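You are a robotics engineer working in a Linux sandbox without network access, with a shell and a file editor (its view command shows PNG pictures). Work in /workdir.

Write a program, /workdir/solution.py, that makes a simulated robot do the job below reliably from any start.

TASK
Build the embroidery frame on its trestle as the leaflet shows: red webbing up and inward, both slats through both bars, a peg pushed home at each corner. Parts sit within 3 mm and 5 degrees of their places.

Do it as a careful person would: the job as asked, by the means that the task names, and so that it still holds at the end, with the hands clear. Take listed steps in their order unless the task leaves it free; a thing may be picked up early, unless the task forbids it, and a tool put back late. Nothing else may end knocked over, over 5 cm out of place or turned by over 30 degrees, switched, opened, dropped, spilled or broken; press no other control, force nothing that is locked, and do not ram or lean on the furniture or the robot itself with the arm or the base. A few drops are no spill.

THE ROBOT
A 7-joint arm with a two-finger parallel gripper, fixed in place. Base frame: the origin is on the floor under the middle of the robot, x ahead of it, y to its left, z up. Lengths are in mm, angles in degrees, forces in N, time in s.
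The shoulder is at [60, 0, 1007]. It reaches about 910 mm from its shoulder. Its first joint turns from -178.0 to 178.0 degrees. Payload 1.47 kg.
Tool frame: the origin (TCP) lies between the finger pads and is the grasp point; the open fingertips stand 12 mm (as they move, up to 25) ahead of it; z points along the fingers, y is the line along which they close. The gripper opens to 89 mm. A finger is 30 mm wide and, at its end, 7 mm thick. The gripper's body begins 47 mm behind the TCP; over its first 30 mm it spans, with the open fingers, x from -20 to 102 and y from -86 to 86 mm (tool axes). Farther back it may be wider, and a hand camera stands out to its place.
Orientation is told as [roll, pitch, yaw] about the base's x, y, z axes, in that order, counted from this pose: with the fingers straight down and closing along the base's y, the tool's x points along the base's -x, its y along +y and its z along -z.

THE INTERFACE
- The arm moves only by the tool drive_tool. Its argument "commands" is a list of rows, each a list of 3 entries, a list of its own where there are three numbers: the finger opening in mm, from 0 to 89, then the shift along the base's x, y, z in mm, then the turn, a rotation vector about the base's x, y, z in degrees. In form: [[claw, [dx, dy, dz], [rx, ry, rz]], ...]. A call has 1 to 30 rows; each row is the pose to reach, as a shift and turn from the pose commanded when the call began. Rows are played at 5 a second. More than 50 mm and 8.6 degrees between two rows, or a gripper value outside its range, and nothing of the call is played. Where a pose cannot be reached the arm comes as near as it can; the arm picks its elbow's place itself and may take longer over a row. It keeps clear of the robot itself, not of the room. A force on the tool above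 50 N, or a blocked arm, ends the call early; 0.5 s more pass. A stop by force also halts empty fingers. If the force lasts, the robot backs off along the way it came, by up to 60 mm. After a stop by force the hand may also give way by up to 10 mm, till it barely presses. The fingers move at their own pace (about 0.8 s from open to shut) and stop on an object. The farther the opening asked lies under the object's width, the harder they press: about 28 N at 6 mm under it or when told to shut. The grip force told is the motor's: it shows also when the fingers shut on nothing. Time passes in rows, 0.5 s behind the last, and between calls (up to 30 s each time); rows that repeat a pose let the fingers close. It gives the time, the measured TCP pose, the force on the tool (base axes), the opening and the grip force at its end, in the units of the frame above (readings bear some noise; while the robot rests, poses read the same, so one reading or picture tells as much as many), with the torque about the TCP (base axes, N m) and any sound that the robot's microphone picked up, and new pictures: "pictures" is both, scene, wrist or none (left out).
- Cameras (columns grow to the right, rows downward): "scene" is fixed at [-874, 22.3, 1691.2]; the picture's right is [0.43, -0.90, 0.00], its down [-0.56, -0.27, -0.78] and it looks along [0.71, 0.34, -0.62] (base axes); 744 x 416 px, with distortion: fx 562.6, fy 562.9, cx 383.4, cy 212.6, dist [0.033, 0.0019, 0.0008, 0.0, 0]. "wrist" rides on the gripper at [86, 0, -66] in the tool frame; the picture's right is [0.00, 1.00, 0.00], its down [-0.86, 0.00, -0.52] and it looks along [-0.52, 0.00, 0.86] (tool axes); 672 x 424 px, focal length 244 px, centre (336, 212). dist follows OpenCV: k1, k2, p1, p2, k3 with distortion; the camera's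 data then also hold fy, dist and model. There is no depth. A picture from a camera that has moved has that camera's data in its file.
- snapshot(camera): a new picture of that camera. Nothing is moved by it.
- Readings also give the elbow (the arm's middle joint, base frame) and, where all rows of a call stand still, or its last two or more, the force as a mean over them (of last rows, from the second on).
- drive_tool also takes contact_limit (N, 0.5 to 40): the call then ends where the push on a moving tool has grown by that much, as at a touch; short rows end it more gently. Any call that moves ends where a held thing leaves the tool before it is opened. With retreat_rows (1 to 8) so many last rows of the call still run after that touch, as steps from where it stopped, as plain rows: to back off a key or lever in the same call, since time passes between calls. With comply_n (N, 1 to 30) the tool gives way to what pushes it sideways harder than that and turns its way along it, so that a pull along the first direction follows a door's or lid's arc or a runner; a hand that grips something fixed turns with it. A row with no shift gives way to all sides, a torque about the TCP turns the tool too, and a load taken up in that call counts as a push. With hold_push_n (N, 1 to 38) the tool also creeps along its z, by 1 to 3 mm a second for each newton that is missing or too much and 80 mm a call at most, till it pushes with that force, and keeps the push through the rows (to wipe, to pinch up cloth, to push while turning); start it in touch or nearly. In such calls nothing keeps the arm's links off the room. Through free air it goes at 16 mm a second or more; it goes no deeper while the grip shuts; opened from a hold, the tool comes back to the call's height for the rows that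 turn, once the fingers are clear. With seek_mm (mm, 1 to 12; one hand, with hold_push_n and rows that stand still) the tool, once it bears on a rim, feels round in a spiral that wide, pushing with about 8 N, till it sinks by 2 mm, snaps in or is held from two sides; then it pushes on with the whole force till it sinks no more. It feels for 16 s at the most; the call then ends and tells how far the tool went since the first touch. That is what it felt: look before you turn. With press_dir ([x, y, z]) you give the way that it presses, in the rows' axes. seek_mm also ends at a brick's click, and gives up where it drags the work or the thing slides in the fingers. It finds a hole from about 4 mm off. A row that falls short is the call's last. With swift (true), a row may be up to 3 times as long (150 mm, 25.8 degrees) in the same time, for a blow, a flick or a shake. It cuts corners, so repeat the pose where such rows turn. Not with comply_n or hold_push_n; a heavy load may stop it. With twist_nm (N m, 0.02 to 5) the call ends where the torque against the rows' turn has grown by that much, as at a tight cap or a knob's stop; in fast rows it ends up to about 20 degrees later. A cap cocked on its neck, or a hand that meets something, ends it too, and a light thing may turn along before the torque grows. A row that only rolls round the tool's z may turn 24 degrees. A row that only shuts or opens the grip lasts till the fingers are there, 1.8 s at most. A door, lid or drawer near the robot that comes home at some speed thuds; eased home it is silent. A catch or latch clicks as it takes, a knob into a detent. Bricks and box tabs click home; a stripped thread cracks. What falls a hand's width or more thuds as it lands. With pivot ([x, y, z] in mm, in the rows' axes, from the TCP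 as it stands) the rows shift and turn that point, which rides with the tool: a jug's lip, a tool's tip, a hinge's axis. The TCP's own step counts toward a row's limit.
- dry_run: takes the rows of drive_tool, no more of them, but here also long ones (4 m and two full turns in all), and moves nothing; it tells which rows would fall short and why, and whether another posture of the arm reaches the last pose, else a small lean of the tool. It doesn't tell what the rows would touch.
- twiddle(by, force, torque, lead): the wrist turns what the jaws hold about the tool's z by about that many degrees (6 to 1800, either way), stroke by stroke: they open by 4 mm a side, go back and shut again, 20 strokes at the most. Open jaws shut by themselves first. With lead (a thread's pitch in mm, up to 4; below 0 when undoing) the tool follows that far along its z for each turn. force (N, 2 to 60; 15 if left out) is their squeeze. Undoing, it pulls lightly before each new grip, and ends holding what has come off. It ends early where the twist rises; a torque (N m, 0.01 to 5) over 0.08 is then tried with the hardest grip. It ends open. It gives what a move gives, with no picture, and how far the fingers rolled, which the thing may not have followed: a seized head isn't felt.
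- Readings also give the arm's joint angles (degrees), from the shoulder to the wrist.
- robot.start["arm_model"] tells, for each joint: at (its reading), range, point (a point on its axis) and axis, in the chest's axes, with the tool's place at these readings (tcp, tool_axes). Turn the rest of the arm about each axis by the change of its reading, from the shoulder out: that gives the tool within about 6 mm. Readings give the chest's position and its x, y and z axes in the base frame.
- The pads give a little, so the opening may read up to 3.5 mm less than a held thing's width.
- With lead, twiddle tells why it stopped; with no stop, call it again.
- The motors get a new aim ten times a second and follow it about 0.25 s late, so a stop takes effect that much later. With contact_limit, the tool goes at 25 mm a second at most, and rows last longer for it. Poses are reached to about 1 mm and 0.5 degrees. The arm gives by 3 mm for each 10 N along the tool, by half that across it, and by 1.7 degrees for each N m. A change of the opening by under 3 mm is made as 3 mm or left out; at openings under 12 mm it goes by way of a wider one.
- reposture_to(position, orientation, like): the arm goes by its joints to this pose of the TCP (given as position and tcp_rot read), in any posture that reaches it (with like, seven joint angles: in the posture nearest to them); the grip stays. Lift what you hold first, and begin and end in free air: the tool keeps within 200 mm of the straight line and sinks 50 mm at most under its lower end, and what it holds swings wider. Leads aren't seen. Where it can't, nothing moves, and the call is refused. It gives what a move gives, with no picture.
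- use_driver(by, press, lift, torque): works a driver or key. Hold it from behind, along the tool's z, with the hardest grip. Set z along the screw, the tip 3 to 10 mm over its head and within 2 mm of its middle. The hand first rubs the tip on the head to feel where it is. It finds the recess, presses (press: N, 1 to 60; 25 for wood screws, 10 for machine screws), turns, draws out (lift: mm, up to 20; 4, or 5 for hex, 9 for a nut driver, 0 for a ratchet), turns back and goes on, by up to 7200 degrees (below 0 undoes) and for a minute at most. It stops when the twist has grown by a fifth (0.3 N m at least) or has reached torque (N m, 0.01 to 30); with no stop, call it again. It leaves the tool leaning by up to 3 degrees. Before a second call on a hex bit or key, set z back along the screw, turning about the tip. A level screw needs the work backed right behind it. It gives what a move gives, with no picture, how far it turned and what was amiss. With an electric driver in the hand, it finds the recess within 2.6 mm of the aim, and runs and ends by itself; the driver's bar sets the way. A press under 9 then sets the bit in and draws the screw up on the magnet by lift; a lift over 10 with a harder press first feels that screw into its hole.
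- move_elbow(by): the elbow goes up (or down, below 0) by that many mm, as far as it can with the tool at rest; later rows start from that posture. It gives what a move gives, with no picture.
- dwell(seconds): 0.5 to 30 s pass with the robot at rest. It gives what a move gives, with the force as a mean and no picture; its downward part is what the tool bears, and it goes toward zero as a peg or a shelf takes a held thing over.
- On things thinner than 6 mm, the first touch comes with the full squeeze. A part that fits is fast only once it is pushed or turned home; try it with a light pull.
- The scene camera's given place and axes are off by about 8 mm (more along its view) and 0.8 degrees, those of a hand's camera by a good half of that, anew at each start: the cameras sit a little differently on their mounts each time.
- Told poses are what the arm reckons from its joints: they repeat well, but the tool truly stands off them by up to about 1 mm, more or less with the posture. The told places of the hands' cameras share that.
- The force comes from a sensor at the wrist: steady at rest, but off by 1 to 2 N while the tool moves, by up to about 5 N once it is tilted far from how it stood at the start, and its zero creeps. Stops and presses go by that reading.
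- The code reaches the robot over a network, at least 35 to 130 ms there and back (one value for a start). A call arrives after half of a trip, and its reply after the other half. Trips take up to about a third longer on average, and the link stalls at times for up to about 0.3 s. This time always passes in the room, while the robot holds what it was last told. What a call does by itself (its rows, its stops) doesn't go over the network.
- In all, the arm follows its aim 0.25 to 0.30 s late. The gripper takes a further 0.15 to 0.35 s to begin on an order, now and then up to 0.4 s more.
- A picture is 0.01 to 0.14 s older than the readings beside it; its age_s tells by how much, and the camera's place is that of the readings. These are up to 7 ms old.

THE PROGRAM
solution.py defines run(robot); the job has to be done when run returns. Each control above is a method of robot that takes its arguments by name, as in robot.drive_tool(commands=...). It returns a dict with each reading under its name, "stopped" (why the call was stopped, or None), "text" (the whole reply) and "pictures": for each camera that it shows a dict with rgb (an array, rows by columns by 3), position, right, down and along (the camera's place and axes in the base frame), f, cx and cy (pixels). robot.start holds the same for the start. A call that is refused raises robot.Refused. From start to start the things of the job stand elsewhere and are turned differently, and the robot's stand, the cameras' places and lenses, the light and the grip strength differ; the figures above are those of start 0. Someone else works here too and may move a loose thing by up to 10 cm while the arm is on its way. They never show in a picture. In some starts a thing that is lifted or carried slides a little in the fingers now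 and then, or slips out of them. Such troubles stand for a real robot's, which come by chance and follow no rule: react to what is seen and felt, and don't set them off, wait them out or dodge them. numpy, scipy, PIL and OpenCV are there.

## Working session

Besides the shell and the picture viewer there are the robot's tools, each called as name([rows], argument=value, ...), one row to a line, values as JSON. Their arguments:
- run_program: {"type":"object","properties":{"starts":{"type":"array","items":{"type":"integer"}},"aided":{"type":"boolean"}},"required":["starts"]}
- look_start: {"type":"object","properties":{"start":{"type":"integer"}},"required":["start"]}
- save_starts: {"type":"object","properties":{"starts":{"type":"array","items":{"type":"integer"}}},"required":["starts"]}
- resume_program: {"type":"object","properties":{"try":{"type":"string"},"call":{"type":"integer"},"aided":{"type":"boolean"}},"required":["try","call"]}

Start 0 reads:
clock: 0.0
position: [424.9, 221.1, 1061.2]
tcp_rot: [0.0, 0.0, 0.0]
ft_force: [0.0, 0.0, 0.0]
ft_torque: [0.0, 0.0, 0.0]
finger_gap: 88.8
grasp_force: 0.1
joint angles: [49.1, -10.7, -16.1, 112.4, -3.0, 77.9, -146.2]
elbow: [67.9, -12.9, 1304.1]
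chest position: [0.1, -0.0, 1006.9]
chest axes: [[1.0, -0.0002, 0.0], [0.0002, 1.0, 0.0], [0.0, 0.0, 1.0]]
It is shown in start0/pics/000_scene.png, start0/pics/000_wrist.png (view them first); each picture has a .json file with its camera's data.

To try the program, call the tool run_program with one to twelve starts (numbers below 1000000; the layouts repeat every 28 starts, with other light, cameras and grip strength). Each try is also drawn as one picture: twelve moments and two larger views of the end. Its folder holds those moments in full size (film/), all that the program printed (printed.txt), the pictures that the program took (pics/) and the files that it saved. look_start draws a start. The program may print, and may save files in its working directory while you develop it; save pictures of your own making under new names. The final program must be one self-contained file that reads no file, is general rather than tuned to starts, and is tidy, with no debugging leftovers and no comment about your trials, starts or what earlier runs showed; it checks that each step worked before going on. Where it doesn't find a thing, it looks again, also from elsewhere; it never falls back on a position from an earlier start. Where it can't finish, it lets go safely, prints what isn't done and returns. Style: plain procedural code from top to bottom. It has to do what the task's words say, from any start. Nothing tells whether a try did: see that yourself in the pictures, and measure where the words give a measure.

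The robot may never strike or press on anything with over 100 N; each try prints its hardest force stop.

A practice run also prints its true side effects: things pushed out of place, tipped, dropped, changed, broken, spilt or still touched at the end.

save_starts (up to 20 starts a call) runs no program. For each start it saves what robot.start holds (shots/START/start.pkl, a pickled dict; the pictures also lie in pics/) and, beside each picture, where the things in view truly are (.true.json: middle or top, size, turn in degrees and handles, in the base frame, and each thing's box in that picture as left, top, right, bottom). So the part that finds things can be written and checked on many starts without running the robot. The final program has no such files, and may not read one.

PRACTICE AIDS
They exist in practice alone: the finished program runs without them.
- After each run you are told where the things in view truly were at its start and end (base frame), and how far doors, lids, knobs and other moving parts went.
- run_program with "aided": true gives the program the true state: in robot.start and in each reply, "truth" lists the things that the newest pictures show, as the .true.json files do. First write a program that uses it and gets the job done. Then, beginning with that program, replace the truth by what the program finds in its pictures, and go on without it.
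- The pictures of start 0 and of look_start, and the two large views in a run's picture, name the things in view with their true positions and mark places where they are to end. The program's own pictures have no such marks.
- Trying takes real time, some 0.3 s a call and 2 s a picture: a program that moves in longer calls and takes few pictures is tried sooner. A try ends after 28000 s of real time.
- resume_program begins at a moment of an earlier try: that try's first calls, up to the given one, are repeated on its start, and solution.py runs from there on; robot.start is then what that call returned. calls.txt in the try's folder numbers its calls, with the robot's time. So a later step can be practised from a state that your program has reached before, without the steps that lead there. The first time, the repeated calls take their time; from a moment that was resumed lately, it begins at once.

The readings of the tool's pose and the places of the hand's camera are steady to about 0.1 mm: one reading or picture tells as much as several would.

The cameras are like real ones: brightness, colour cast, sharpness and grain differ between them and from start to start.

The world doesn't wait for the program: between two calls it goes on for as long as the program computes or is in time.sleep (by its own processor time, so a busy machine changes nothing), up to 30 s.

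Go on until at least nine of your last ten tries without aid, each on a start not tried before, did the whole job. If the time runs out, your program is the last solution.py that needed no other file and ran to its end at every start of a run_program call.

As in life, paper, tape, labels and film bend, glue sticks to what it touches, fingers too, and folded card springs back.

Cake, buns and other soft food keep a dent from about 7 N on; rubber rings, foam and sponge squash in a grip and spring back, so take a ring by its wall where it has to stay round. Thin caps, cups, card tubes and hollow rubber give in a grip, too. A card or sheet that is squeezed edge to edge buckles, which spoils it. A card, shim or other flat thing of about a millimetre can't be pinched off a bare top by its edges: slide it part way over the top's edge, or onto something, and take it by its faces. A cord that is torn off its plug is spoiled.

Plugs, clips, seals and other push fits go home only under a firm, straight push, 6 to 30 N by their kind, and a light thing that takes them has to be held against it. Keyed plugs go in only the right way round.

```bash
cd /workdir; ls -laR . | head -50; cat start0/pics/*.json; nproc; free -g; python3 -c "import cv2, scipy, numpy; print(cv2.__version__, scipy.__version__, numpy.__version__)"
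```

```text
.:
total 16
drwxr-xr-x  4 agent agent 4096 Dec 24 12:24 .
drwxr-xr-x 22 root  root  4096 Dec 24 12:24 ..
drwxr-xr-x  2 agent agent 4096 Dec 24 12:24 pics
drwxr-xr-x  3 agent agent 4096 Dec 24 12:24 start0

./pics:
total 8
drwxr-xr-x 2 agent agent 4096 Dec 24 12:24 .
drwxr-xr-x 4 agent agent 4096 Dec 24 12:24 ..

./start0:
total 12
drwxr-xr-x 3 agent agent 4096 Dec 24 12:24 .
drwxr-xr-x 4 agent agent 4096 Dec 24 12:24 ..
drwxr-xr-x 2 agent agent 4096 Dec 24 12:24 pics

./start0/pics:
total 748
drwxr-xr-x 2 agent agent   4096 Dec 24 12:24 .
drwxr-xr-x 3 agent agent   4096 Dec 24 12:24 ..
-rw-r--r-- 1 agent agent    269 Jan  1  1970 000_scene.json
-rw-r--r-- 1 agent agent 355879 Jan  1  1970 000_scene.png
-rw-r--r-- 1 agent agent    193 Jan  1  1970 000_wrist.json
-rw-r--r-- 1 agent agent 391920 Jan  1  1970 000_wrist.png
{"position": [-874.0, 22.3, 1691.2], "right": [0.4289, -0.9034, 0.0], "down": [-0.5631, -0.2673, -0.7819], "along": [0.7064, 0.3353, -0.6234], "f": 562.6, "cx": 383.4, "cy": 212.6, "fy": 562.9, "dist": [0.033, 0.0019, 0.0008, 0.0, 0], "model": "radial", "age_s": 0.071}{"position": [338.3, 221.5, 1128.1], "right": [0.0002, 1.0, 0.0021], "down": [0.8563, -0.0012, 0.5164], "along": [0.5164, 0.0016, -0.8563], "f": 243.5, "cx": 336.0, "cy": 212.0, "age_s": 0.041}2
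               total        used        free      shared  buff/cache   available
Mem:               3           0           3           0           0           3
Swap:              0           0           0
4.12.0 1.16.1 2.3.5
```

View /workdir/start0/pics/000_scene.png

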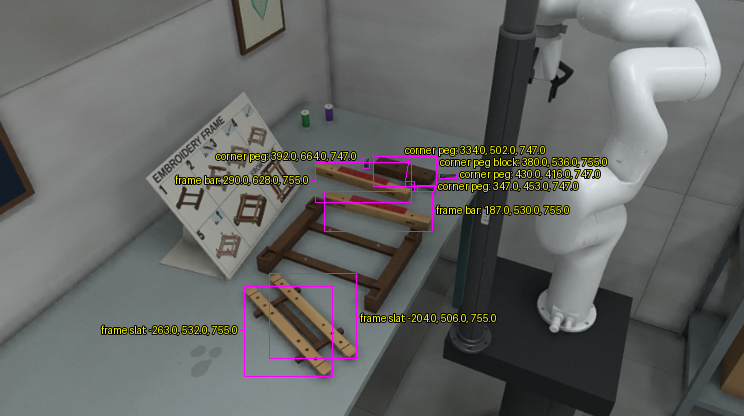

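View /workdir/start0/pics/000_wrist.png

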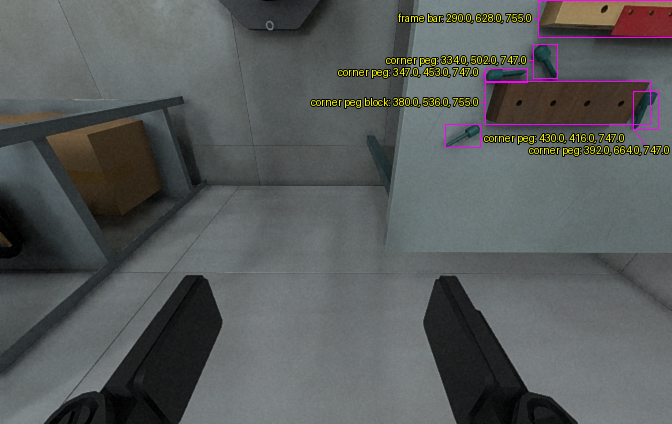

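save_starts(starts=[0,1,2,3,4,5,6,7,8,9,10,11,12,13,14,15,16,17,18,19])

```text
shots/0: start.pkl, pics/000_scene.true.json, pics/000_wrist.true.json
shots/1: start.pkl, pics/000_scene.true.json, pics/000_wrist.true.json
shots/2: start.pkl, pics/000_scene.true.json, pics/000_wrist.true.json
shots/3: start.pkl, pics/000_scene.true.json, pics/000_wrist.true.json
shots/4: start.pkl, pics/000_scene.true.json, pics/000_wrist.true.json
shots/5: start.pkl, pics/000_scene.true.json, pics/000_wrist.true.json
shots/6: start.pkl, pics/000_scene.true.json, pics/000_wrist.true.json
shots/7: start.pkl, pics/000_scene.true.json, pics/000_wrist.true.json
shots/8: start.pkl, pics/000_scene.true.json, pics/000_wrist.true.json
shots/9: start.pkl, pics/000_scene.true.json, pics/000_wrist.true.json
shots/10: start.pkl, pics/000_scene.true.json, pics/000_wrist.true.json
shots/11: start.pkl, pics/000_scene.true.json, pics/000_wrist.true.json
shots/12: start.pkl, pics/000_scene.true.json, pics/000_wrist.true.json
shots/13: start.pkl, pics/000_scene.true.json, pics/000_wrist.true.json
shots/14: start.pkl, pics/000_scene.true.json, pics/000_wrist.true.json
shots/15: start.pkl, pics/000_scene.true.json, pics/000_wrist.true.json
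shots/16: start.pkl, pics/000_scene.true.json, pics/000_wrist.true.json
shots/17: start.pkl, pics/000_scene.true.json, pics/000_wrist.true.json
shots/18: start.pkl, pics/000_scene.true.json, pics/000_wrist.true.json
shots/19: start.pkl, pics/000_scene.true.json, pics/000_wrist.true.json
```

look_start(start=1)

```text
clock: 0.0
position: [267.6, 397.9, 1010.6]
tcp_rot: [0.0, 0.0, 0.0]
ft_force: [0.0, 0.0, 0.0]
ft_torque: [0.0, 0.0, 0.0]
finger_gap: 88.7
grasp_force: 0.1
joint angles: [61.6, -5.4, 0.8, 115.7, 0.1, 69.7, -117.6]
elbow: [70.9, 22.0, 1304.0]
chest position: [-0.1, 0.1, 1006.9]
chest axes: [[1.0, -0.0002, 0.0], [0.0002, 1.0, 0.0], [0.0, 0.0, 1.0]]
pictures: runs/002_start1/pics/000_scene.png, runs/002_start1/pics/000_wrist.png
```

```bash
cd /workdir; ls -R shots/0; cat shots/0/pics/*.true.json; python3 -c "
import pickle
s=pickle.load(open('shots/0/start.pkl','rb'))
for k,v in s.items():
    if k=='pictures':
        for c,p in v.items(): print(c,{a:(b if a!='rgb' else b.shape) for a,b in p.items()})
    else: print(k,':',v)
"
```

```text
shots/0:
pics
start.pkl

shots/0/pics:
000_scene.json
000_scene.png
000_scene.true.json
000_wrist.json
000_wrist.png
000_wrist.true.json
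{"time_s": 0.0, "things": [{"name": "frame bar", "centre": [187.0, 530.0, 755.0], "size": [37.0, 300.0, 29.0], "yaw": 4.0, "tilt": 0, "foot_top_z": [740.0, 769.0], "box": [324, 191, 432, 231]}, {"name": "frame slat", "centre": [-263.0, 532.0, 755.0], "size": [300.0, 24.0, 7.0], "yaw": 67.0, "tilt": 0, "foot_top_z": [752.0, 759.0], "box": [244, 286, 332, 376]}, {"name": "frame bar", "centre": [290.0, 628.0, 755.0], "size": [37.0, 300.0, 29.0], "yaw": -1.0, "tilt": 0, "foot_top_z": [740.0, 769.0], "box": [315, 162, 411, 202]}, {"name": "frame slat", "centre": [-204.0, 506.0, 755.0], "size": [300.0, 24.0, 7.0], "yaw": 67.0, "tilt": 0, "foot_top_z": [752.0, 759.0], "box": [269, 273, 356, 358]}, {"name": "corner peg", "centre": [430.0, 416.0, 747.0], "size": [15.0, 15.0, 50.0], "yaw": -147.0, "tilt": 90, "foot_top_z": [740.0, 755.0], "box": [439, 173, 456, 178]}, {"name": "corner peg", "centre": [347.0, 453.0, 747.0], "size": [15.0, 15.0, 50.0], "yaw": 6.0, "tilt": 90, "foot_top_z": [738.0, 756.0], "box": [417, 185, 434, 191]}, {"name": "corner peg", "centre": [392.0, 664.0, 747.0], "size": [15.0, 15.0, 50.0], "yaw": -79.0, "tilt": 90, "foot_top_z": [740.0, 755.0], "box": [363, 157, 369, 168]}, {"name": "corner peg", "centre": [334.0, 502.0, 747.0], "size": [15.0, 15.0, 50.0], "yaw": 138.0, "tilt": 90, "foot_top_z": [737.0, 758.0], "box": [405, 181, 414, 191]}, {"name": "corner peg block", "centre": [380.0, 536.0, 755.0], "size": [50.0, 180.0, 30.0], "yaw": 0.0, "tilt": 0, "foot_top_z": [740.0, 770.0], "box": [373, 156, 436, 186]}]}{"time_s": 0.0, "things": [{"name": "frame bar", "centre": [187.0, 530.0, 755.0], "size": [37.0, 300.0, 29.0], "yaw": 4.0, "tilt": 0, "foot_top_z": [740.0, 769.0]}, {"name": "frame slat", "centre": [-263.0, 532.0, 755.0], "size": [300.0, 24.0, 7.0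], "yaw": 67.0, "tilt": 0, "foot_top_z": [752.0, 759.0]}, {"name": "frame bar", "centre": [290.0, 628.0, 755.0], "size": [37.0, 300.0, 29.0], "yaw": -1.0, "tilt": 0, "foot_top_z": [740.0, 769.0], "box": [538, 0, 672, 37]}, {"name": "frame slat", "centre": [-204.0, 506.0, 755.0], "size": [300.0, 24.0, 7.0], "yaw": 67.0, "tilt": 0, "foot_top_z": [752.0, 759.0]}, {"name": "corner peg", "centre": [430.0, 416.0, 747.0], "size": [15.0, 15.0, 50.0], "yaw": -147.0, "tilt": 90, "foot_top_z": [740.0, 755.0], "box": [445, 124, 480, 147]}, {"name": "corner peg", "centre": [347.0, 453.0, 747.0], "size": [15.0, 15.0, 50.0], "yaw": 6.0, "tilt": 90, "foot_top_z": [738.0, 756.0], "box": [485, 68, 527, 82]}, {"name": "corner peg", "centre": [392.0, 664.0, 747.0], "size": [15.0, 15.0, 50.0], "yaw": -79.0, "tilt": 90, "foot_top_z": [740.0, 755.0], "box": [633, 91, 658, 129]}, {"name": "corner peg", "centre": [334.0, 502.0, 747.0], "size": [15.0, 15.0, 50.0], "yaw": 138.0, "tilt": 90, "foot_top_z": [737.0, 758.0], "box": [533, 44, 557, 78]}, {"name": "corner peg block", "centre": [380.0, 536.0, 755.0], "size": [50.0, 180.0, 30.0], "yaw": 0.0, "tilt": 0, "foot_top_z": [740.0, 770.0], "box": [485, 81, 650, 124]}]}stopped : None
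text : clock: 0.0
position: [424.9, 221.1, 1061.2]
tcp_rot: [0.0, 0.0, 0.0]
ft_force: [0.0, 0.0, 0.0]
ft_torque: [0.0, 0.0, 0.0]
finger_gap: 88.8
grasp_force: 0.1
joint angles: [49.1, -10.7, -16.1, 112.4, -3.0, 77.9, -146.2]
elbow: [67.9, -12.9, 1304.1]
chest position: [0.1, -0.0, 1006.9]
chest axes: [[1.0, -0.0002, 0.0], [0.0002, 1.0, 0.0], [0.0, 0.0, 1.0]]
clock : 0.0
position : [424.9, 221.1, 1061.2]
tcp_rot : [0.0, 0.0, 0.0]
ft_force : [0.0, 0.0, 0.0]
ft_torque : [0.0, 0.0, 0.0]
finger_gap : 88.8
grasp_force : 0.1
joint angles : [49.1, -10.7, -16.1, 112.4, -3.0, 77.9, -146.2]
elbow : [67.9, -12.9, 1304.1]
chest position : [0.1, -0.0, 1006.9]
chest axes : [[1.0, -0.0002, 0.0], [0.0002, 1.0, 0.0], [0.0, 0.0, 1.0]]
scene {'position': array([-874. ,   22.3, 1691.2]), 'right': array([ 0.4289, -0.9034,  0.    ]), 'down': array([-0.5631, -0.2673, -0.7819]), 'along': array([ 0.7064,  0.3353, -0.6234]), 'f': 562.6, 'cx': 383.4, 'cy': 212.6, 'fy': 562.9, 'dist': array([0.033 , 0.0019, 0.0008, 0.    , 0.    ]), 'model': 'radial', 'age_s': 0.071, 'rgb': (416, 744, 3)}
wrist {'position': array([ 338.3,  221.5, 1128.1]), 'right': array([2.0e-04, 1.0e+00, 2.1e-03]), 'down': array([ 0.8563, -0.0012,  0.5164]), 'along': array([ 0.5164,  0.0016, -0.8563]), 'f': 243.5, 'cx': 336.0, 'cy': 212.0, 'age_s': 0.041, 'rgb': (424, 672, 3)}
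arm_model : {'at': [49.05, -10.73, -16.12, 112.44, -2.99, 77.91, -146.19], 'range': [[-175.0, 175.0], [-116.0, 118.0], [-175.0, 175.0], [-3.0, 181.0], [-175.0, 175.0], [-95.0, 178.0], [-175.0, 175.0]], 'point': [[60.0, 0.0, 0.0], [60.0, 0.0, 0.0], [24.3, -41.2, 287.9], [67.7, -13.3, 297.3], [361.7, 178.8, 301.1], [361.7, 178.8, 301.1], [424.7, 221.1, 204.1]], 'axis': [[0.0, 0.0, 1.0], [-0.7553, 0.6554, 0.0], [-0.122, -0.1406, 0.9825], [-0.5468, 0.8356, 0.0517], [0.8122, 0.5444, -0.2097], [-0.5567, 0.8307, 0.0007], [-0.0006, 0.0004, -1.0]], 'slides': [False, False, False, False, False, False, False], 'tcp': [424.7, 221.2, 54.3], 'tool_axes': [[-1.0, -0.0004, 0.0006], [-0.0004, 1.0, 0.0004], [-0.0006, 0.0004, -1.0]]}
```

View /workdir/runs/002_start1/pics/000_scene.png

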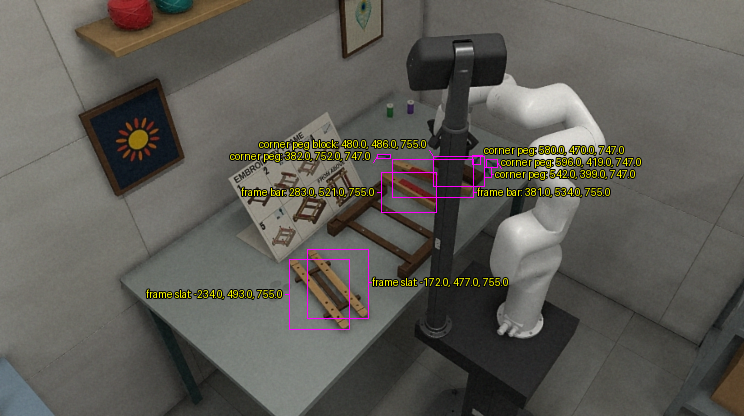

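View /workdir/runs/002_start1/pics/000_wrist.png

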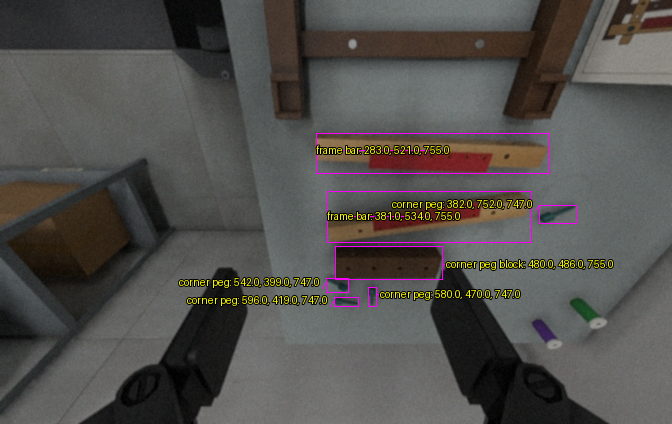

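```bash
cd /workdir; mkdir -p tmp; cat > tmp/mont.py <<'E'
import cv2, numpy as np, sys
def mont(files, cols, out, scale=1.0):
    ims=[cv2.imread(f) for f in files]
    ims=[cv2.resize(i,None,fx=scale,fy=scale,interpolation=cv2.INTER_AREA if scale<1 else cv2.INTER_CUBIC) for i in ims]
    h=max(i.shape[0] for i in ims); w=max(i.shape[1] for i in ims)
    rows=(len(ims)+cols-1)//cols
    M=np.zeros((rows*h,cols*w,3),np.uint8)
    for k,i in enumerate(ims):
        i=i.copy()
        cv2.putText(i,files[k][-28:],(3,14),0,0.45,(0,255,255),1)
        M[(k//cols)*h:(k//cols)*h+i.shape[0],(k%cols)*w:(k%cols)*w+i.shape[1]]=i
    cv2.imwrite(out,M)
if __name__=='__main__':
    mont(sys.argv[4:],int(sys.argv[2]),sys.argv[1],float(sys.argv[3]))
E
python3 tmp/mont.py tmp/m1.png 3 0.85 $(for i in 0 1 2 3 4 5 6 7 8 9 10 11; do echo shots/$i/pics/000_scene.png; done)
python3 tmp/mont.py tmp/m2.png 3 0.85 $(for i in 0 1 2 3 4 5 6 7 8 9 10 11; do echo shots/$i/pics/000_wrist.png; done)
python3 - <<'E'
import json,pickle
for i in range(20):
    s=pickle.load(open(f'shots/{i}/start.pkl','rb'))
    t=json.load(open(f'shots/{i}/pics/000_scene.true.json'))['things']
    print(i,s['position'],s['tcp_rot'],s['chest position'],s['joint angles'], s['pictures']['wrist']['f'], s['pictures']['scene']['position'])
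    for x in t: print('    ',x['name'],x['centre'],x['size'],x['yaw'],x['tilt'],x['foot_top_z'])
E
```

```text
0 [424.9, 221.1, 1061.2] [0.0, 0.0, 0.0] [0.1, -0.0, 1006.9] [49.1, -10.7, -16.1, 112.4, -3.0, 77.9, -146.2] 243.5 [-874.    22.3 1691.2]
     frame bar [187.0, 530.0, 755.0] [37.0, 300.0, 29.0] 4.0 0 [740.0, 769.0]
     frame slat [-263.0, 532.0, 755.0] [300.0, 24.0, 7.0] 67.0 0 [752.0, 759.0]
     frame bar [290.0, 628.0, 755.0] [37.0, 300.0, 29.0] -1.0 0 [740.0, 769.0]
     frame slat [-204.0, 506.0, 755.0] [300.0, 24.0, 7.0] 67.0 0 [752.0, 759.0]
     corner peg [430.0, 416.0, 747.0] [15.0, 15.0, 50.0] -147.0 90 [740.0, 755.0]
     corner peg [347.0, 453.0, 747.0] [15.0, 15.0, 50.0] 6.0 90 [738.0, 756.0]
     corner peg [392.0, 664.0, 747.0] [15.0, 15.0, 50.0] -79.0 90 [740.0, 755.0]
     corner peg [334.0, 502.0, 747.0] [15.0, 15.0, 50.0] 138.0 90 [737.0, 758.0]
     corner peg block [380.0, 536.0, 755.0] [50.0, 180.0, 30.0] 0.0 0 [740.0, 770.0]
1 [267.6, 397.9, 1010.6] [0.0, 0.0, 0.0] [-0.1, 0.1, 1006.9] [61.6, -5.4, 0.8, 115.7, 0.1, 69.7, -117.6] 243.5 [-875.2 -294.  2036.2]
     frame bar [283.0, 521.0, 755.0] [37.0, 300.0, 29.0] -2.0 0 [740.0, 769.0]
     frame slat [-234.0, 493.0, 755.0] [300.0, 24.0, 7.0] 75.0 0 [752.0, 759.0]
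     frame bar [381.0, 534.0, 755.0] [37.0, 300.0, 29.0] -171.0 0 [740.0, 769.0]
     frame slat [-172.0, 477.0, 755.0] [300.0, 24.0, 7.0] 75.0 0 [752.0, 759.0]
     corner peg [542.0, 399.0, 747.0] [15.0, 15.0, 50.0] 143.0 90 [740.0, 755.0]
     corner peg [596.0, 419.0, 747.0] [15.0, 15.0, 50.0] -11.0 90 [740.0, 755.0]
     corner peg [580.0, 470.0, 747.0] [15.0, 15.0, 50.0] -86.0 90 [740.0, 755.0]
     corner peg [382.0, 752.0, 747.0] [15.0, 15.0, 50.0] 32.0 90 [740.0, 755.0]
     corner peg block [480.0, 486.0, 755.0] [50.0, 180.0, 30.0] 0.0 0 [740.0, 770.0]
2 [424.3, -40.5, 1056.1] [0.0, 0.0, -0.1] [-0.2, -0.1, 1007.0] [73.2, -49.6, -53.0, 120.9, -37.5, 93.5, -150.0] 243.5 [-448.1  365.3 1380.2]
     frame bar [520.0, 350.0, 755.0] [37.0, 300.0, 29.0] -60.0 0 [740.0, 769.0]
     frame slat [162.0, 624.0, 755.0] [300.0, 24.0, 7.0] 58.0 0 [752.0, 759.0]
     frame bar [610.0, 278.0, 755.0] [37.0, 300.0, 29.0] -44.0 0 [740.0, 769.0]
     frame slat [216.0, 590.0, 755.0] [300.0, 24.0, 7.0] 58.0 0 [752.0, 759.0]
     corner peg [558.0, 44.0, 747.0] [15.0, 15.0, 50.0] 71.0 90 [740.0, 755.0]
     corner peg [635.0, 236.0, 747.0] [15.0, 15.0, 50.0] 131.0 90 [740.0, 755.0]
     corner peg [761.0, 270.0, 747.0] [15.0, 15.0, 50.0] 66.0 90 [740.0, 755.0]
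     corner peg [798.0, 168.0, 747.0] [15.0, 15.0, 50.0] 70.0 90 [740.0, 755.0]
     corner peg block [648.0, 181.0, 755.0] [50.0, 180.0, 30.0] -45.0 0 [740.0, 770.0]
3 [124.7, 445.3, 1087.4] [0.0, 0.0, 0.0] [-0.0, 0.0, 1006.9] [80.0, -5.5, 1.6, 103.2, 0.2, 82.3, -98.4] 243.5 [ 694.9  394.  1609.4]
     frame bar [223.0, 584.0, 755.0] [37.0, 300.0, 29.0] 3.0 0 [740.0, 769.0]
     frame slat [-251.0, 550.0, 755.0] [300.0, 24.0, 7.0] 103.0 0 [752.0, 759.0]
     frame bar [286.0, 596.0, 755.0] [37.0, 300.0, 29.0] 1.0 0 [740.0, 769.0]
     frame slat [-188.0, 564.0, 755.0] [300.0, 24.0, 7.0] 103.0 0 [752.0, 759.0]
     corner peg [468.0, 581.0, 747.0] [15.0, 15.0, 50.0] 110.0 90 [740.0, 755.0]
     corner peg [422.0, 532.0, 748.0] [15.0, 15.0, 50.0] 172.0 90 [738.0, 758.0]
     corner peg [337.0, 651.0, 747.0] [15.0, 15.0, 50.0] 177.0 90 [740.0, 755.0]
     corner peg [294.0, 799.0, 747.0] [15.0, 15.0, 50.0] -2.0 90 [740.0, 755.0]
     corner peg block [380.0, 586.0, 755.0] [50.0, 180.0, 30.0] 0.0 0 [740.0, 770.0]
4 [375.8, 15.9, 1073.3] [0.0, 0.0, -0.1] [0.0, 0.2, 1006.9] [77.8, -56.1, -44.0, 125.3, -35.7, 99.4, -137.2] 243.5 [-273.5  428.5 1572.8]
     frame bar [551.0, 337.0, 755.0] [37.0, 300.0, 29.0] -56.0 0 [740.0, 769.0]
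     frame slat [162.0, 636.0, 755.0] [300.0, 24.0, 7.0] 62.0 0 [752.0, 759.0]
     frame bar [584.0, 245.0, 755.0] [37.0, 300.0, 29.0] -45.0 0 [740.0, 769.0]
     frame slat [219.0, 606.0, 755.0] [300.0, 24.0, 7.0] 62.0 0 [752.0, 759.0]
     corner peg [699.0, 50.0, 747.0] [15.0, 15.0, 50.0] 53.0 90 [740.0, 755.0]
     corner peg [593.0, 185.0, 747.0] [15.0, 15.0, 50.0] 135.0 90 [740.0, 755.0]
     corner peg [707.0, 170.0, 747.0] [15.0, 15.0, 50.0] 119.0 90 [737.0, 758.0]
     corner peg [762.0, 306.0, 747.0] [15.0, 15.0, 50.0] -153.0 90 [740.0, 755.0]
5 [408.9, 166.1, 1001.8] [0.0, 0.0, 0.0] [0.0, -0.0, 1007.1] [71.8, -23.4, -40.2, 128.3, -15.8, 70.6, -140.7] 243.5 [ 623.2 -287.7 1460.5]
     frame bar [554.0, 356.0, 755.0] [37.0, 300.0, 29.0] -61.0 0 [740.0, 769.0]
     frame slat [167.0, 729.0, 755.0] [300.0, 24.0, 7.0] 29.0 0 [752.0, 759.0]
     frame bar [584.0, 245.0, 755.0] [37.0, 300.0, 29.0] -45.0 0 [740.0, 769.0]
     frame slat [198.0, 673.0, 755.0] [300.0, 24.0, 7.0] 29.0 0 [752.0, 759.0]
     corner peg [572.0, 165.0, 747.0] [15.0, 15.0, 50.0] -42.0 90 [740.0, 755.0]
     corner peg [586.0, 88.0, 770.0] [15.0, 15.0, 50.0] -61.0 0 [745.0, 795.0]
     corner peg [668.0, 238.0, 747.0] [15.0, 15.0, 50.0] 126.0 90 [740.0, 755.0]
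     corner peg [777.0, 391.0, 747.0] [15.0, 15.0, 50.0] -62.0 90 [740.0, 755.0]
     corner peg block [606.0, 99.0, 755.0] [50.0, 180.0, 30.0] -61.0 0 [740.0, 770.0]
6 [377.2, -184.1, 1065.3] [-0.1, 0.0, 0.0] [-0.1, 0.0, 1007.1] [-36.9, -22.0, 5.5, 122.4, 2.1, 79.4, 147.8] 243.5 [-319.1  362.8 1459. ]
     frame bar [584.0, 134.0, 755.0] [37.0, 300.0, 29.0] -51.0 0 [740.0, 769.0]
     frame slat [257.0, 497.0, 755.0] [300.0, 24.0, 7.0] 22.0 0 [752.0, 759.0]
     frame bar [654.0, 104.0, 755.0] [37.0, 300.0, 29.0] -45.0 0 [740.0, 769.0]
     frame slat [281.0, 437.0, 755.0] [300.0, 24.0, 7.0] 22.0 0 [752.0, 759.0]
     corner peg [671.0, -59.0, 747.0] [15.0, 15.0, 50.0] -2.0 90 [740.0, 755.0]
     corner peg [612.0, -24.0, 747.0] [15.0, 15.0, 50.0] 176.0 90 [740.0, 755.0]
     corner peg [848.0, 34.0, 747.0] [15.0, 15.0, 50.0] -164.0 90 [740.0, 755.0]
7 [15.2, 454.0, 1049.4] [0.0, 0.0, 0.0] [-0.1, 0.0, 1007.0] [95.2, -4.6, 0.4, 108.5, 0.0, 76.1, -84.4] 243.5 [ 800.2   -9.7 1569.5]
     frame bar [323.0, 462.0, 755.0] [37.0, 300.0, 29.0] 1.0 0 [740.0, 769.0]
     frame slat [-232.0, 463.0, 755.0] [300.0, 24.0, 7.0] 114.0 0 [752.0, 759.0]
     frame bar [387.0, 433.0, 755.0] [37.0, 300.0, 29.0] 1.0 0 [740.0, 769.0]
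     frame slat [-174.0, 489.0, 755.0] [300.0, 24.0, 7.0] 114.0 0 [752.0, 759.0]
     corner peg [578.0, 291.0, 747.0] [15.0, 15.0, 50.0] 84.0 90 [740.0, 755.0]
     corner peg [463.0, 460.0, 770.0] [15.0, 15.0, 50.0] 7.0 0 [745.0, 795.0]
     corner peg [539.0, 383.0, 747.0] [15.0, 15.0, 50.0] 15.0 90 [740.0, 755.0]
     corner peg [586.0, 412.0, 747.0] [15.0, 15.0, 50.0] -15.0 90 [740.0, 755.0]
     slat rest [-203.0, 476.0, 746.0] [120.0, 172.0, 12.0] 24.0 0 [740.0, 752.0]
     leaflet [20.0, 791.0, 873.0] [420.0, 193.0, 265.0] -1.0 0 [740.0, 1005.0]
8 [255.8, 299.7, 999.0] [-0.1, 0.0, 0.1] [0.0, 0.1, 1007.0] [57.4, -22.8, -0.5, 134.0, -0.2, 68.9, -123.1] 243.5 [ 365.4 -300.9 1667. ]
     frame bar [483.0, 327.0, 755.0] [37.0, 300.0, 29.0] -54.0 0 [740.0, 769.0]
     frame slat [112.0, 643.0, 755.0] [300.0, 24.0, 7.0] 47.0 0 [752.0, 759.0]
     frame bar [586.0, 221.0, 755.0] [37.0, 300.0, 29.0] -48.0 0 [740.0, 769.0]
     frame slat [159.0, 599.0, 755.0] [300.0, 24.0, 7.0] 47.0 0 [752.0, 759.0]
     corner peg [598.0, 27.0, 747.0] [15.0, 15.0, 50.0] -2.0 90 [740.0, 755.0]
     corner peg [705.0, 62.0, 747.0] [15.0, 15.0, 50.0] 70.0 90 [740.0, 755.0]
     corner peg [655.0, 103.0, 747.0] [15.0, 15.0, 50.0] 160.0 90 [740.0, 755.0]
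     corner peg [735.0, 257.0, 747.0] [15.0, 15.0, 50.0] -162.0 90 [740.0, 755.0]
     slat rest [136.0, 621.0, 746.0] [120.0, 172.0, 12.0] -43.0 0 [740.0, 752.0]
9 [397.4, -27.9, 1054.3] [0.0, 0.0, -0.1] [-0.0, -0.1, 1006.9] [71.2, -53.5, -48.6, 125.5, -37.2, 95.1, -146.5] 243.5 [-662.5  677.7 1562.4]
     frame bar [553.0, 337.0, 755.0] [37.0, 300.0, 29.0] -49.0 0 [740.0, 769.0]
     frame slat [156.0, 663.0, 755.0] [300.0, 24.0, 7.0] 52.0 0 [752.0, 759.0]
     frame bar [592.0, 249.0, 755.0] [37.0, 300.0, 29.0] -47.0 0 [740.0, 769.0]
     frame slat [206.0, 623.0, 755.0] [300.0, 24.0, 7.0] 52.0 0 [752.0, 759.0]
     corner peg [616.0, 63.0, 747.0] [15.0, 15.0, 50.0] 91.0 90 [740.0, 755.0]
     corner peg [761.0, 145.0, 747.0] [15.0, 15.0, 50.0] -29.0 90 [740.0, 755.0]
     corner peg [708.0, 261.0, 770.0] [15.0, 15.0, 50.0] -49.0 0 [745.0, 795.0]
     corner peg [817.0, 314.0, 747.0] [15.0, 15.0, 50.0] 13.0 90 [740.0, 755.0]
10 [412.3, 339.5, 1018.2] [0.0, 0.0, 0.0] [-0.1, 0.1, 1006.9] [42.3, 2.2, 1.7, 106.0, 0.0, 71.8, -136.1] 243.5 [-461.7  100.4 1535.2]
     frame bar [308.0, 528.0, 755.0] [37.0, 300.0, 29.0] 8.0 0 [740.0, 769.0]
     frame slat [-192.0, 502.0, 755.0] [300.0, 24.0, 7.0] 79.0 0 [752.0, 759.0]
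     frame bar [390.0, 486.0, 755.0] [37.0, 300.0, 29.0] 0.0 0 [740.0, 769.0]
     frame slat [-129.0, 489.0, 755.0] [300.0, 24.0, 7.0] 79.0 0 [752.0, 759.0]
     corner peg [344.0, 330.0, 747.0] [15.0, 15.0, 50.0] 34.0 90 [740.0, 755.0]
     corner peg [546.0, 507.0, 747.0] [15.0, 15.0, 50.0] 178.0 90 [740.0, 755.0]
     corner peg [438.0, 503.0, 747.0] [15.0, 15.0, 50.0] 9.0 90 [740.0, 755.0]
     corner peg [448.0, 659.0, 747.0] [15.0, 15.0, 50.0] 163.0 90 [740.0, 755.0]
     corner peg block [480.0, 486.0, 755.0] [50.0, 180.0, 30.0] 0.0 0 [740.0, 770.0]
11 [103.8, 463.6, 1072.0] [0.0, 0.0, 0.0] [-0.2, -0.1, 1006.8] [82.8, -2.6, 1.7, 102.7, 0.1, 80.0, -95.5] 243.5 [ 706.2  -87.9 1509.8]
     frame bar [298.0, 527.0, 755.0] [37.0, 300.0, 29.0] -175.0 0 [740.0, 769.0]
     frame slat [-152.0, 531.0, 755.0] [300.0, 24.0, 7.0] 99.0 0 [752.0, 759.0]
     frame bar [403.0, 538.0, 755.0] [37.0, 300.0, 29.0] 174.0 0 [740.0, 769.0]
     frame slat [-89.0, 540.0, 755.0] [300.0, 24.0, 7.0] 99.0 0 [752.0, 759.0]
     corner peg [531.0, 393.0, 747.0] [15.0, 15.0, 50.0] -59.0 90 [740.0, 755.0]
     corner peg [537.0, 476.0, 747.0] [15.0, 15.0, 50.0] 175.0 90 [740.0, 755.0]
     corner peg [537.0, 649.0, 747.0] [15.0, 15.0, 50.0] -102.0 90 [740.0, 755.0]
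     corner peg [588.0, 510.0, 747.0] [15.0, 15.0, 50.0] -56.0 90 [740.0, 755.0]
     slat rest [-120.0, 535.0, 746.0] [120.0, 172.0, 12.0] 9.0 0 [740.0, 752.0]
12 [-157.2, 438.0, 1083.5] [0.0, 0.0, 0.1] [0.0, 0.2, 1007.3] [58.3, 4.2, 60.5, 95.3, -3.7, 82.6, -60.9] 243.5 [ 652.5 -187.5 1838.7]
     frame bar [209.0, 581.0, 755.0] [37.0, 300.0, 29.0] -10.0 0 [740.0, 769.0]
     frame slat [-285.0, 566.0, 755.0] [300.0, 24.0, 7.0] 97.0 0 [752.0, 759.0]
     frame bar [290.0, 586.0, 755.0] [37.0, 300.0, 29.0] 0.0 0 [740.0, 769.0]
     frame slat [-221.0, 574.0, 755.0] [300.0, 24.0, 7.0] 97.0 0 [752.0, 759.0]
     corner peg [358.0, 443.0, 747.0] [15.0, 15.0, 50.0] 39.0 90 [740.0, 755.0]
     corner peg [345.0, 550.0, 747.0] [15.0, 15.0, 50.0] -172.0 90 [740.0, 755.0]
     corner peg [334.0, 620.0, 747.0] [15.0, 15.0, 50.0] 179.0 90 [740.0, 755.0]
     corner peg [459.0, 634.0, 747.0] [15.0, 15.0, 50.0] -176.0 90 [740.0, 755.0]
     slat rest [-253.0, 570.0, 746.0] [120.0, 172.0, 12.0] 7.0 0 [740.0, 752.0]
13 [-10.0, 415.1, 1093.3] [0.0, 0.1, -0.1] [0.1, 0.2, 1007.2] [98.9, -11.0, 0.5, 108.0, 0.2, 83.0, -80.4] 243.5 [ 682.7  164.3 1565.5]
     frame bar [219.0, 576.0, 755.0] [37.0, 300.0, 29.0] -1.0 0 [740.0, 769.0]
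     frame slat [-289.0, 509.0, 755.0] [300.0, 24.0, 7.0] 84.0 0 [752.0, 759.0]
     frame bar [277.0, 558.0, 755.0] [37.0, 300.0, 29.0] -2.0 0 [740.0, 769.0]
     frame slat [-225.0, 502.0, 755.0] [300.0, 24.0, 7.0] 84.0 0 [752.0, 759.0]
     corner peg [333.0, 438.0, 747.0] [15.0, 15.0, 50.0] 21.0 90 [737.0, 758.0]
     corner peg [482.0, 490.0, 747.0] [15.0, 15.0, 50.0] -64.0 90 [740.0, 755.0]
     corner peg [380.0, 508.0, 770.0] [15.0, 15.0, 50.0] 0.0 0 [745.0, 795.0]
     corner peg [363.0, 648.0, 747.0] [15.0, 15.0, 50.0] -128.0 90 [740.0, 755.0]
     slat rest [-257.0, 505.0, 746.0] [120.0, 172.0, 12.0] -6.0 0 [740.0, 752.0]
14 [447.6, 117.4, 1020.1] [0.0, 0.0, 0.0] [-0.1, 0.1, 1007.2] [85.0, -29.1, -56.4, 121.7, -24.7, 76.7, -141.7] 243.5 [-550.3  169.2 1452.3]
     frame bar [322.0, 531.0, 755.0] [37.0, 300.0, 29.0] 0.0 0 [740.0, 769.0]
     frame slat [-208.0, 509.0, 755.0] [300.0, 24.0, 7.0] 96.0 0 [752.0, 759.0]
     frame bar [380.0, 501.0, 755.0] [37.0, 300.0, 29.0] -1.0 0 [740.0, 769.0]
     frame slat [-145.0, 516.0, 755.0] [300.0, 24.0, 7.0] 96.0 0 [752.0, 759.0]
     corner peg [568.0, 392.0, 747.0] [15.0, 15.0, 50.0] -148.0 90 [740.0, 755.0]
     corner peg [423.0, 498.0, 747.0] [15.0, 15.0, 50.0] -172.0 90 [737.0, 758.0]
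     corner peg [583.0, 566.0, 747.0] [15.0, 15.0, 50.0] -61.0 90 [740.0, 755.0]
     corner peg [388.0, 745.0, 747.0] [15.0, 15.0, 50.0] 180.0 90 [740.0, 755.0]
15 [245.2, 381.9, 1003.7] [0.0, 0.1, 0.1] [0.0, -0.1, 1007.1] [63.7, -9.9, 0.4, 121.5, 0.1, 68.4, -116.1] 243.5 [ 464.6 -470.2 1468.1]
     frame bar [549.0, 376.0, 755.0] [37.0, 300.0, 29.0] -60.0 0 [740.0, 769.0]
     frame slat [240.0, 645.0, 755.0] [300.0, 24.0, 7.0] 57.0 0 [752.0, 759.0]
     frame bar [584.0, 231.0, 755.0] [37.0, 300.0, 29.0] -46.0 0 [740.0, 769.0]
     frame slat [294.0, 610.0, 755.0] [300.0, 24.0, 7.0] 57.0 0 [752.0, 759.0]
     corner peg [589.0, 6.0, 747.0] [15.0, 15.0, 50.0] 9.0 90 [740.0, 755.0]
     corner peg [669.0, 79.0, 747.0] [15.0, 15.0, 50.0] 19.0 90 [740.0, 755.0]
     corner peg [800.0, 214.0, 747.0] [15.0, 15.0, 50.0] -25.0 90 [740.0, 755.0]
     corner peg [708.0, 391.0, 747.0] [15.0, 15.0, 50.0] 145.0 90 [740.0, 755.0]
     slat rest [267.0, 628.0, 746.0] [120.0, 172.0, 12.0] -33.0 0 [740.0, 752.0]
16 [401.5, 73.3, 1081.8] [0.0, 0.2, 0.0] [0.1, 0.0, 1007.0] [84.2, -45.6, -47.1, 119.8, -31.6, 94.4, -135.4] 243.5 [-481.8  347.1 1374.9]
     frame bar [475.0, 366.0, 755.0] [37.0, 300.0, 29.0] -43.0 0 [740.0, 769.0]
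     frame slat [79.0, 712.0, 755.0] [300.0, 24.0, 7.0] 42.0 0 [752.0, 759.0]
     frame bar [537.0, 321.0, 755.0] [37.0, 300.0, 29.0] -41.0 0 [740.0, 769.0]
     frame slat [121.0, 665.0, 755.0] [300.0, 24.0, 7.0] 42.0 0 [752.0, 759.0]
     corner peg [499.0, 104.0, 747.0] [15.0, 15.0, 50.0] -154.0 90 [740.0, 755.0]
     corner peg [603.0, 146.0, 747.0] [15.0, 15.0, 50.0] 151.0 90 [740.0, 755.0]
     corner peg [630.0, 264.0, 770.0] [15.0, 15.0, 50.0] -38.0 0 [745.0, 795.0]
     corner peg [708.0, 165.0, 747.0] [15.0, 15.0, 50.0] 163.0 90 [740.0, 755.0]
     corner peg block [616.0, 246.0, 755.0] [50.0, 180.0, 30.0] -38.0 0 [740.0, 770.0]
17 [414.4, 172.5, 1055.4] [0.0, 0.0, 0.0] [-0.1, -0.2, 1007.1] [70.3, -21.6, -37.0, 119.0, -13.1, 78.8, -142.2] 243.5 [-279.4  598.8 1480.4]
     frame bar [585.0, 397.0, 755.0] [37.0, 300.0, 29.0] -41.0 0 [740.0, 769.0]
     frame slat [217.0, 657.0, 755.0] [300.0, 24.0, 7.0] 27.0 0 [752.0, 759.0]
     frame bar [655.0, 322.0, 755.0] [37.0, 300.0, 29.0] -39.0 0 [740.0, 769.0]
     frame slat [246.0, 600.0, 755.0] [300.0, 24.0, 7.0] 27.0 0 [752.0, 759.0]
     corner peg [628.0, 91.0, 747.0] [15.0, 15.0, 50.0] -118.0 90 [740.0, 755.0]
     corner peg [565.0, 139.0, 747.0] [15.0, 15.0, 50.0] -82.0 90 [740.0, 755.0]
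     corner peg [713.0, 96.0, 747.0] [15.0, 15.0, 50.0] 7.0 90 [740.0, 755.0]
     corner peg [785.0, 309.0, 747.0] [15.0, 15.0, 50.0] 57.0 90 [740.0, 755.0]
     corner peg block [683.0, 217.0, 755.0] [50.0, 180.0, 30.0] -45.0 0 [740.0, 770.0]
18 [377.6, 312.8, 1005.1] [0.0, 0.0, 0.0] [-0.1, 0.2, 1007.3] [44.6, -5.9, 0.0, 117.1, 0.0, 68.7, -135.5] 243.5 [ 532.5 -331.  1580.9]
     frame bar [441.0, 289.0, 755.0] [37.0, 300.0, 29.0] -41.0 0 [740.0, 769.0]
     frame slat [60.0, 677.0, 755.0] [300.0, 24.0, 7.0] 36.0 0 [752.0, 759.0]
     frame bar [516.0, 259.0, 755.0] [37.0, 300.0, 29.0] -49.0 0 [740.0, 769.0]
     frame slat [98.0, 626.0, 755.0] [300.0, 24.0, 7.0] 36.0 0 [752.0, 759.0]
     corner peg [580.0, 57.0, 747.0] [15.0, 15.0, 50.0] 108.0 90 [740.0, 755.0]
     corner peg [629.0, 211.0, 770.0] [15.0, 15.0, 50.0] -52.0 0 [745.0, 795.0]
     corner peg [664.0, 238.0, 770.0] [15.0, 15.0, 50.0] -52.0 0 [745.0, 795.0]
     corner peg [513.0, 161.0, 747.0] [15.0, 15.0, 50.0] 2.0 90 [740.0, 755.0]
     corner peg block [646.0, 224.0, 755.0] [50.0, 180.0, 30.0] -52.0 0 [740.0, 770.0]
     leaflet [609.0, 619.0, 873.0] [420.0, 193.0, 265.0] -33.0 0 [740.0, 1005.0]
19 [443.0, 298.4, 1026.5] [0.0, 0.0, 0.0] [-0.1, 0.1, 1007.1] [34.8, 1.3, 3.2, 105.6, -0.1, 73.1, -142.0] 243.5 [ -97.9  276.8 1696.1]
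     frame bar [514.0, 311.0, 755.0] [37.0, 300.0, 29.0] -41.0 0 [740.0, 769.0]
     frame slat [182.0, 627.0, 755.0] [300.0, 24.0, 7.0] 51.0 0 [752.0, 759.0]
     frame bar [571.0, 252.0, 755.0] [37.0, 300.0, 29.0] -52.0 0 [740.0, 769.0]
     frame slat [232.0, 587.0, 755.0] [300.0, 24.0, 7.0] 51.0 0 [752.0, 759.0]
     corner peg [669.0, 71.0, 747.0] [15.0, 15.0, 50.0] 60.0 90 [740.0, 755.0]
     corner peg [470.0, 97.0, 747.0] [15.0, 15.0, 50.0] -123.0 90 [738.0, 756.0]
     corner peg [597.0, 186.0, 747.0] [15.0, 15.0, 50.0] 145.0 90 [740.0, 755.0]
     corner peg [802.0, 215.0, 747.0] [15.0, 15.0, 50.0] 12.0 90 [740.0, 755.0]
     corner peg block [648.0, 181.0, 755.0] [50.0, 180.0, 30.0] -45.0 0 [740.0, 770.0]
     leaflet [657.0, 636.0, 873.0] [420.0, 193.0, 265.0] -33.0 0 [740.0, 1005.0]
```

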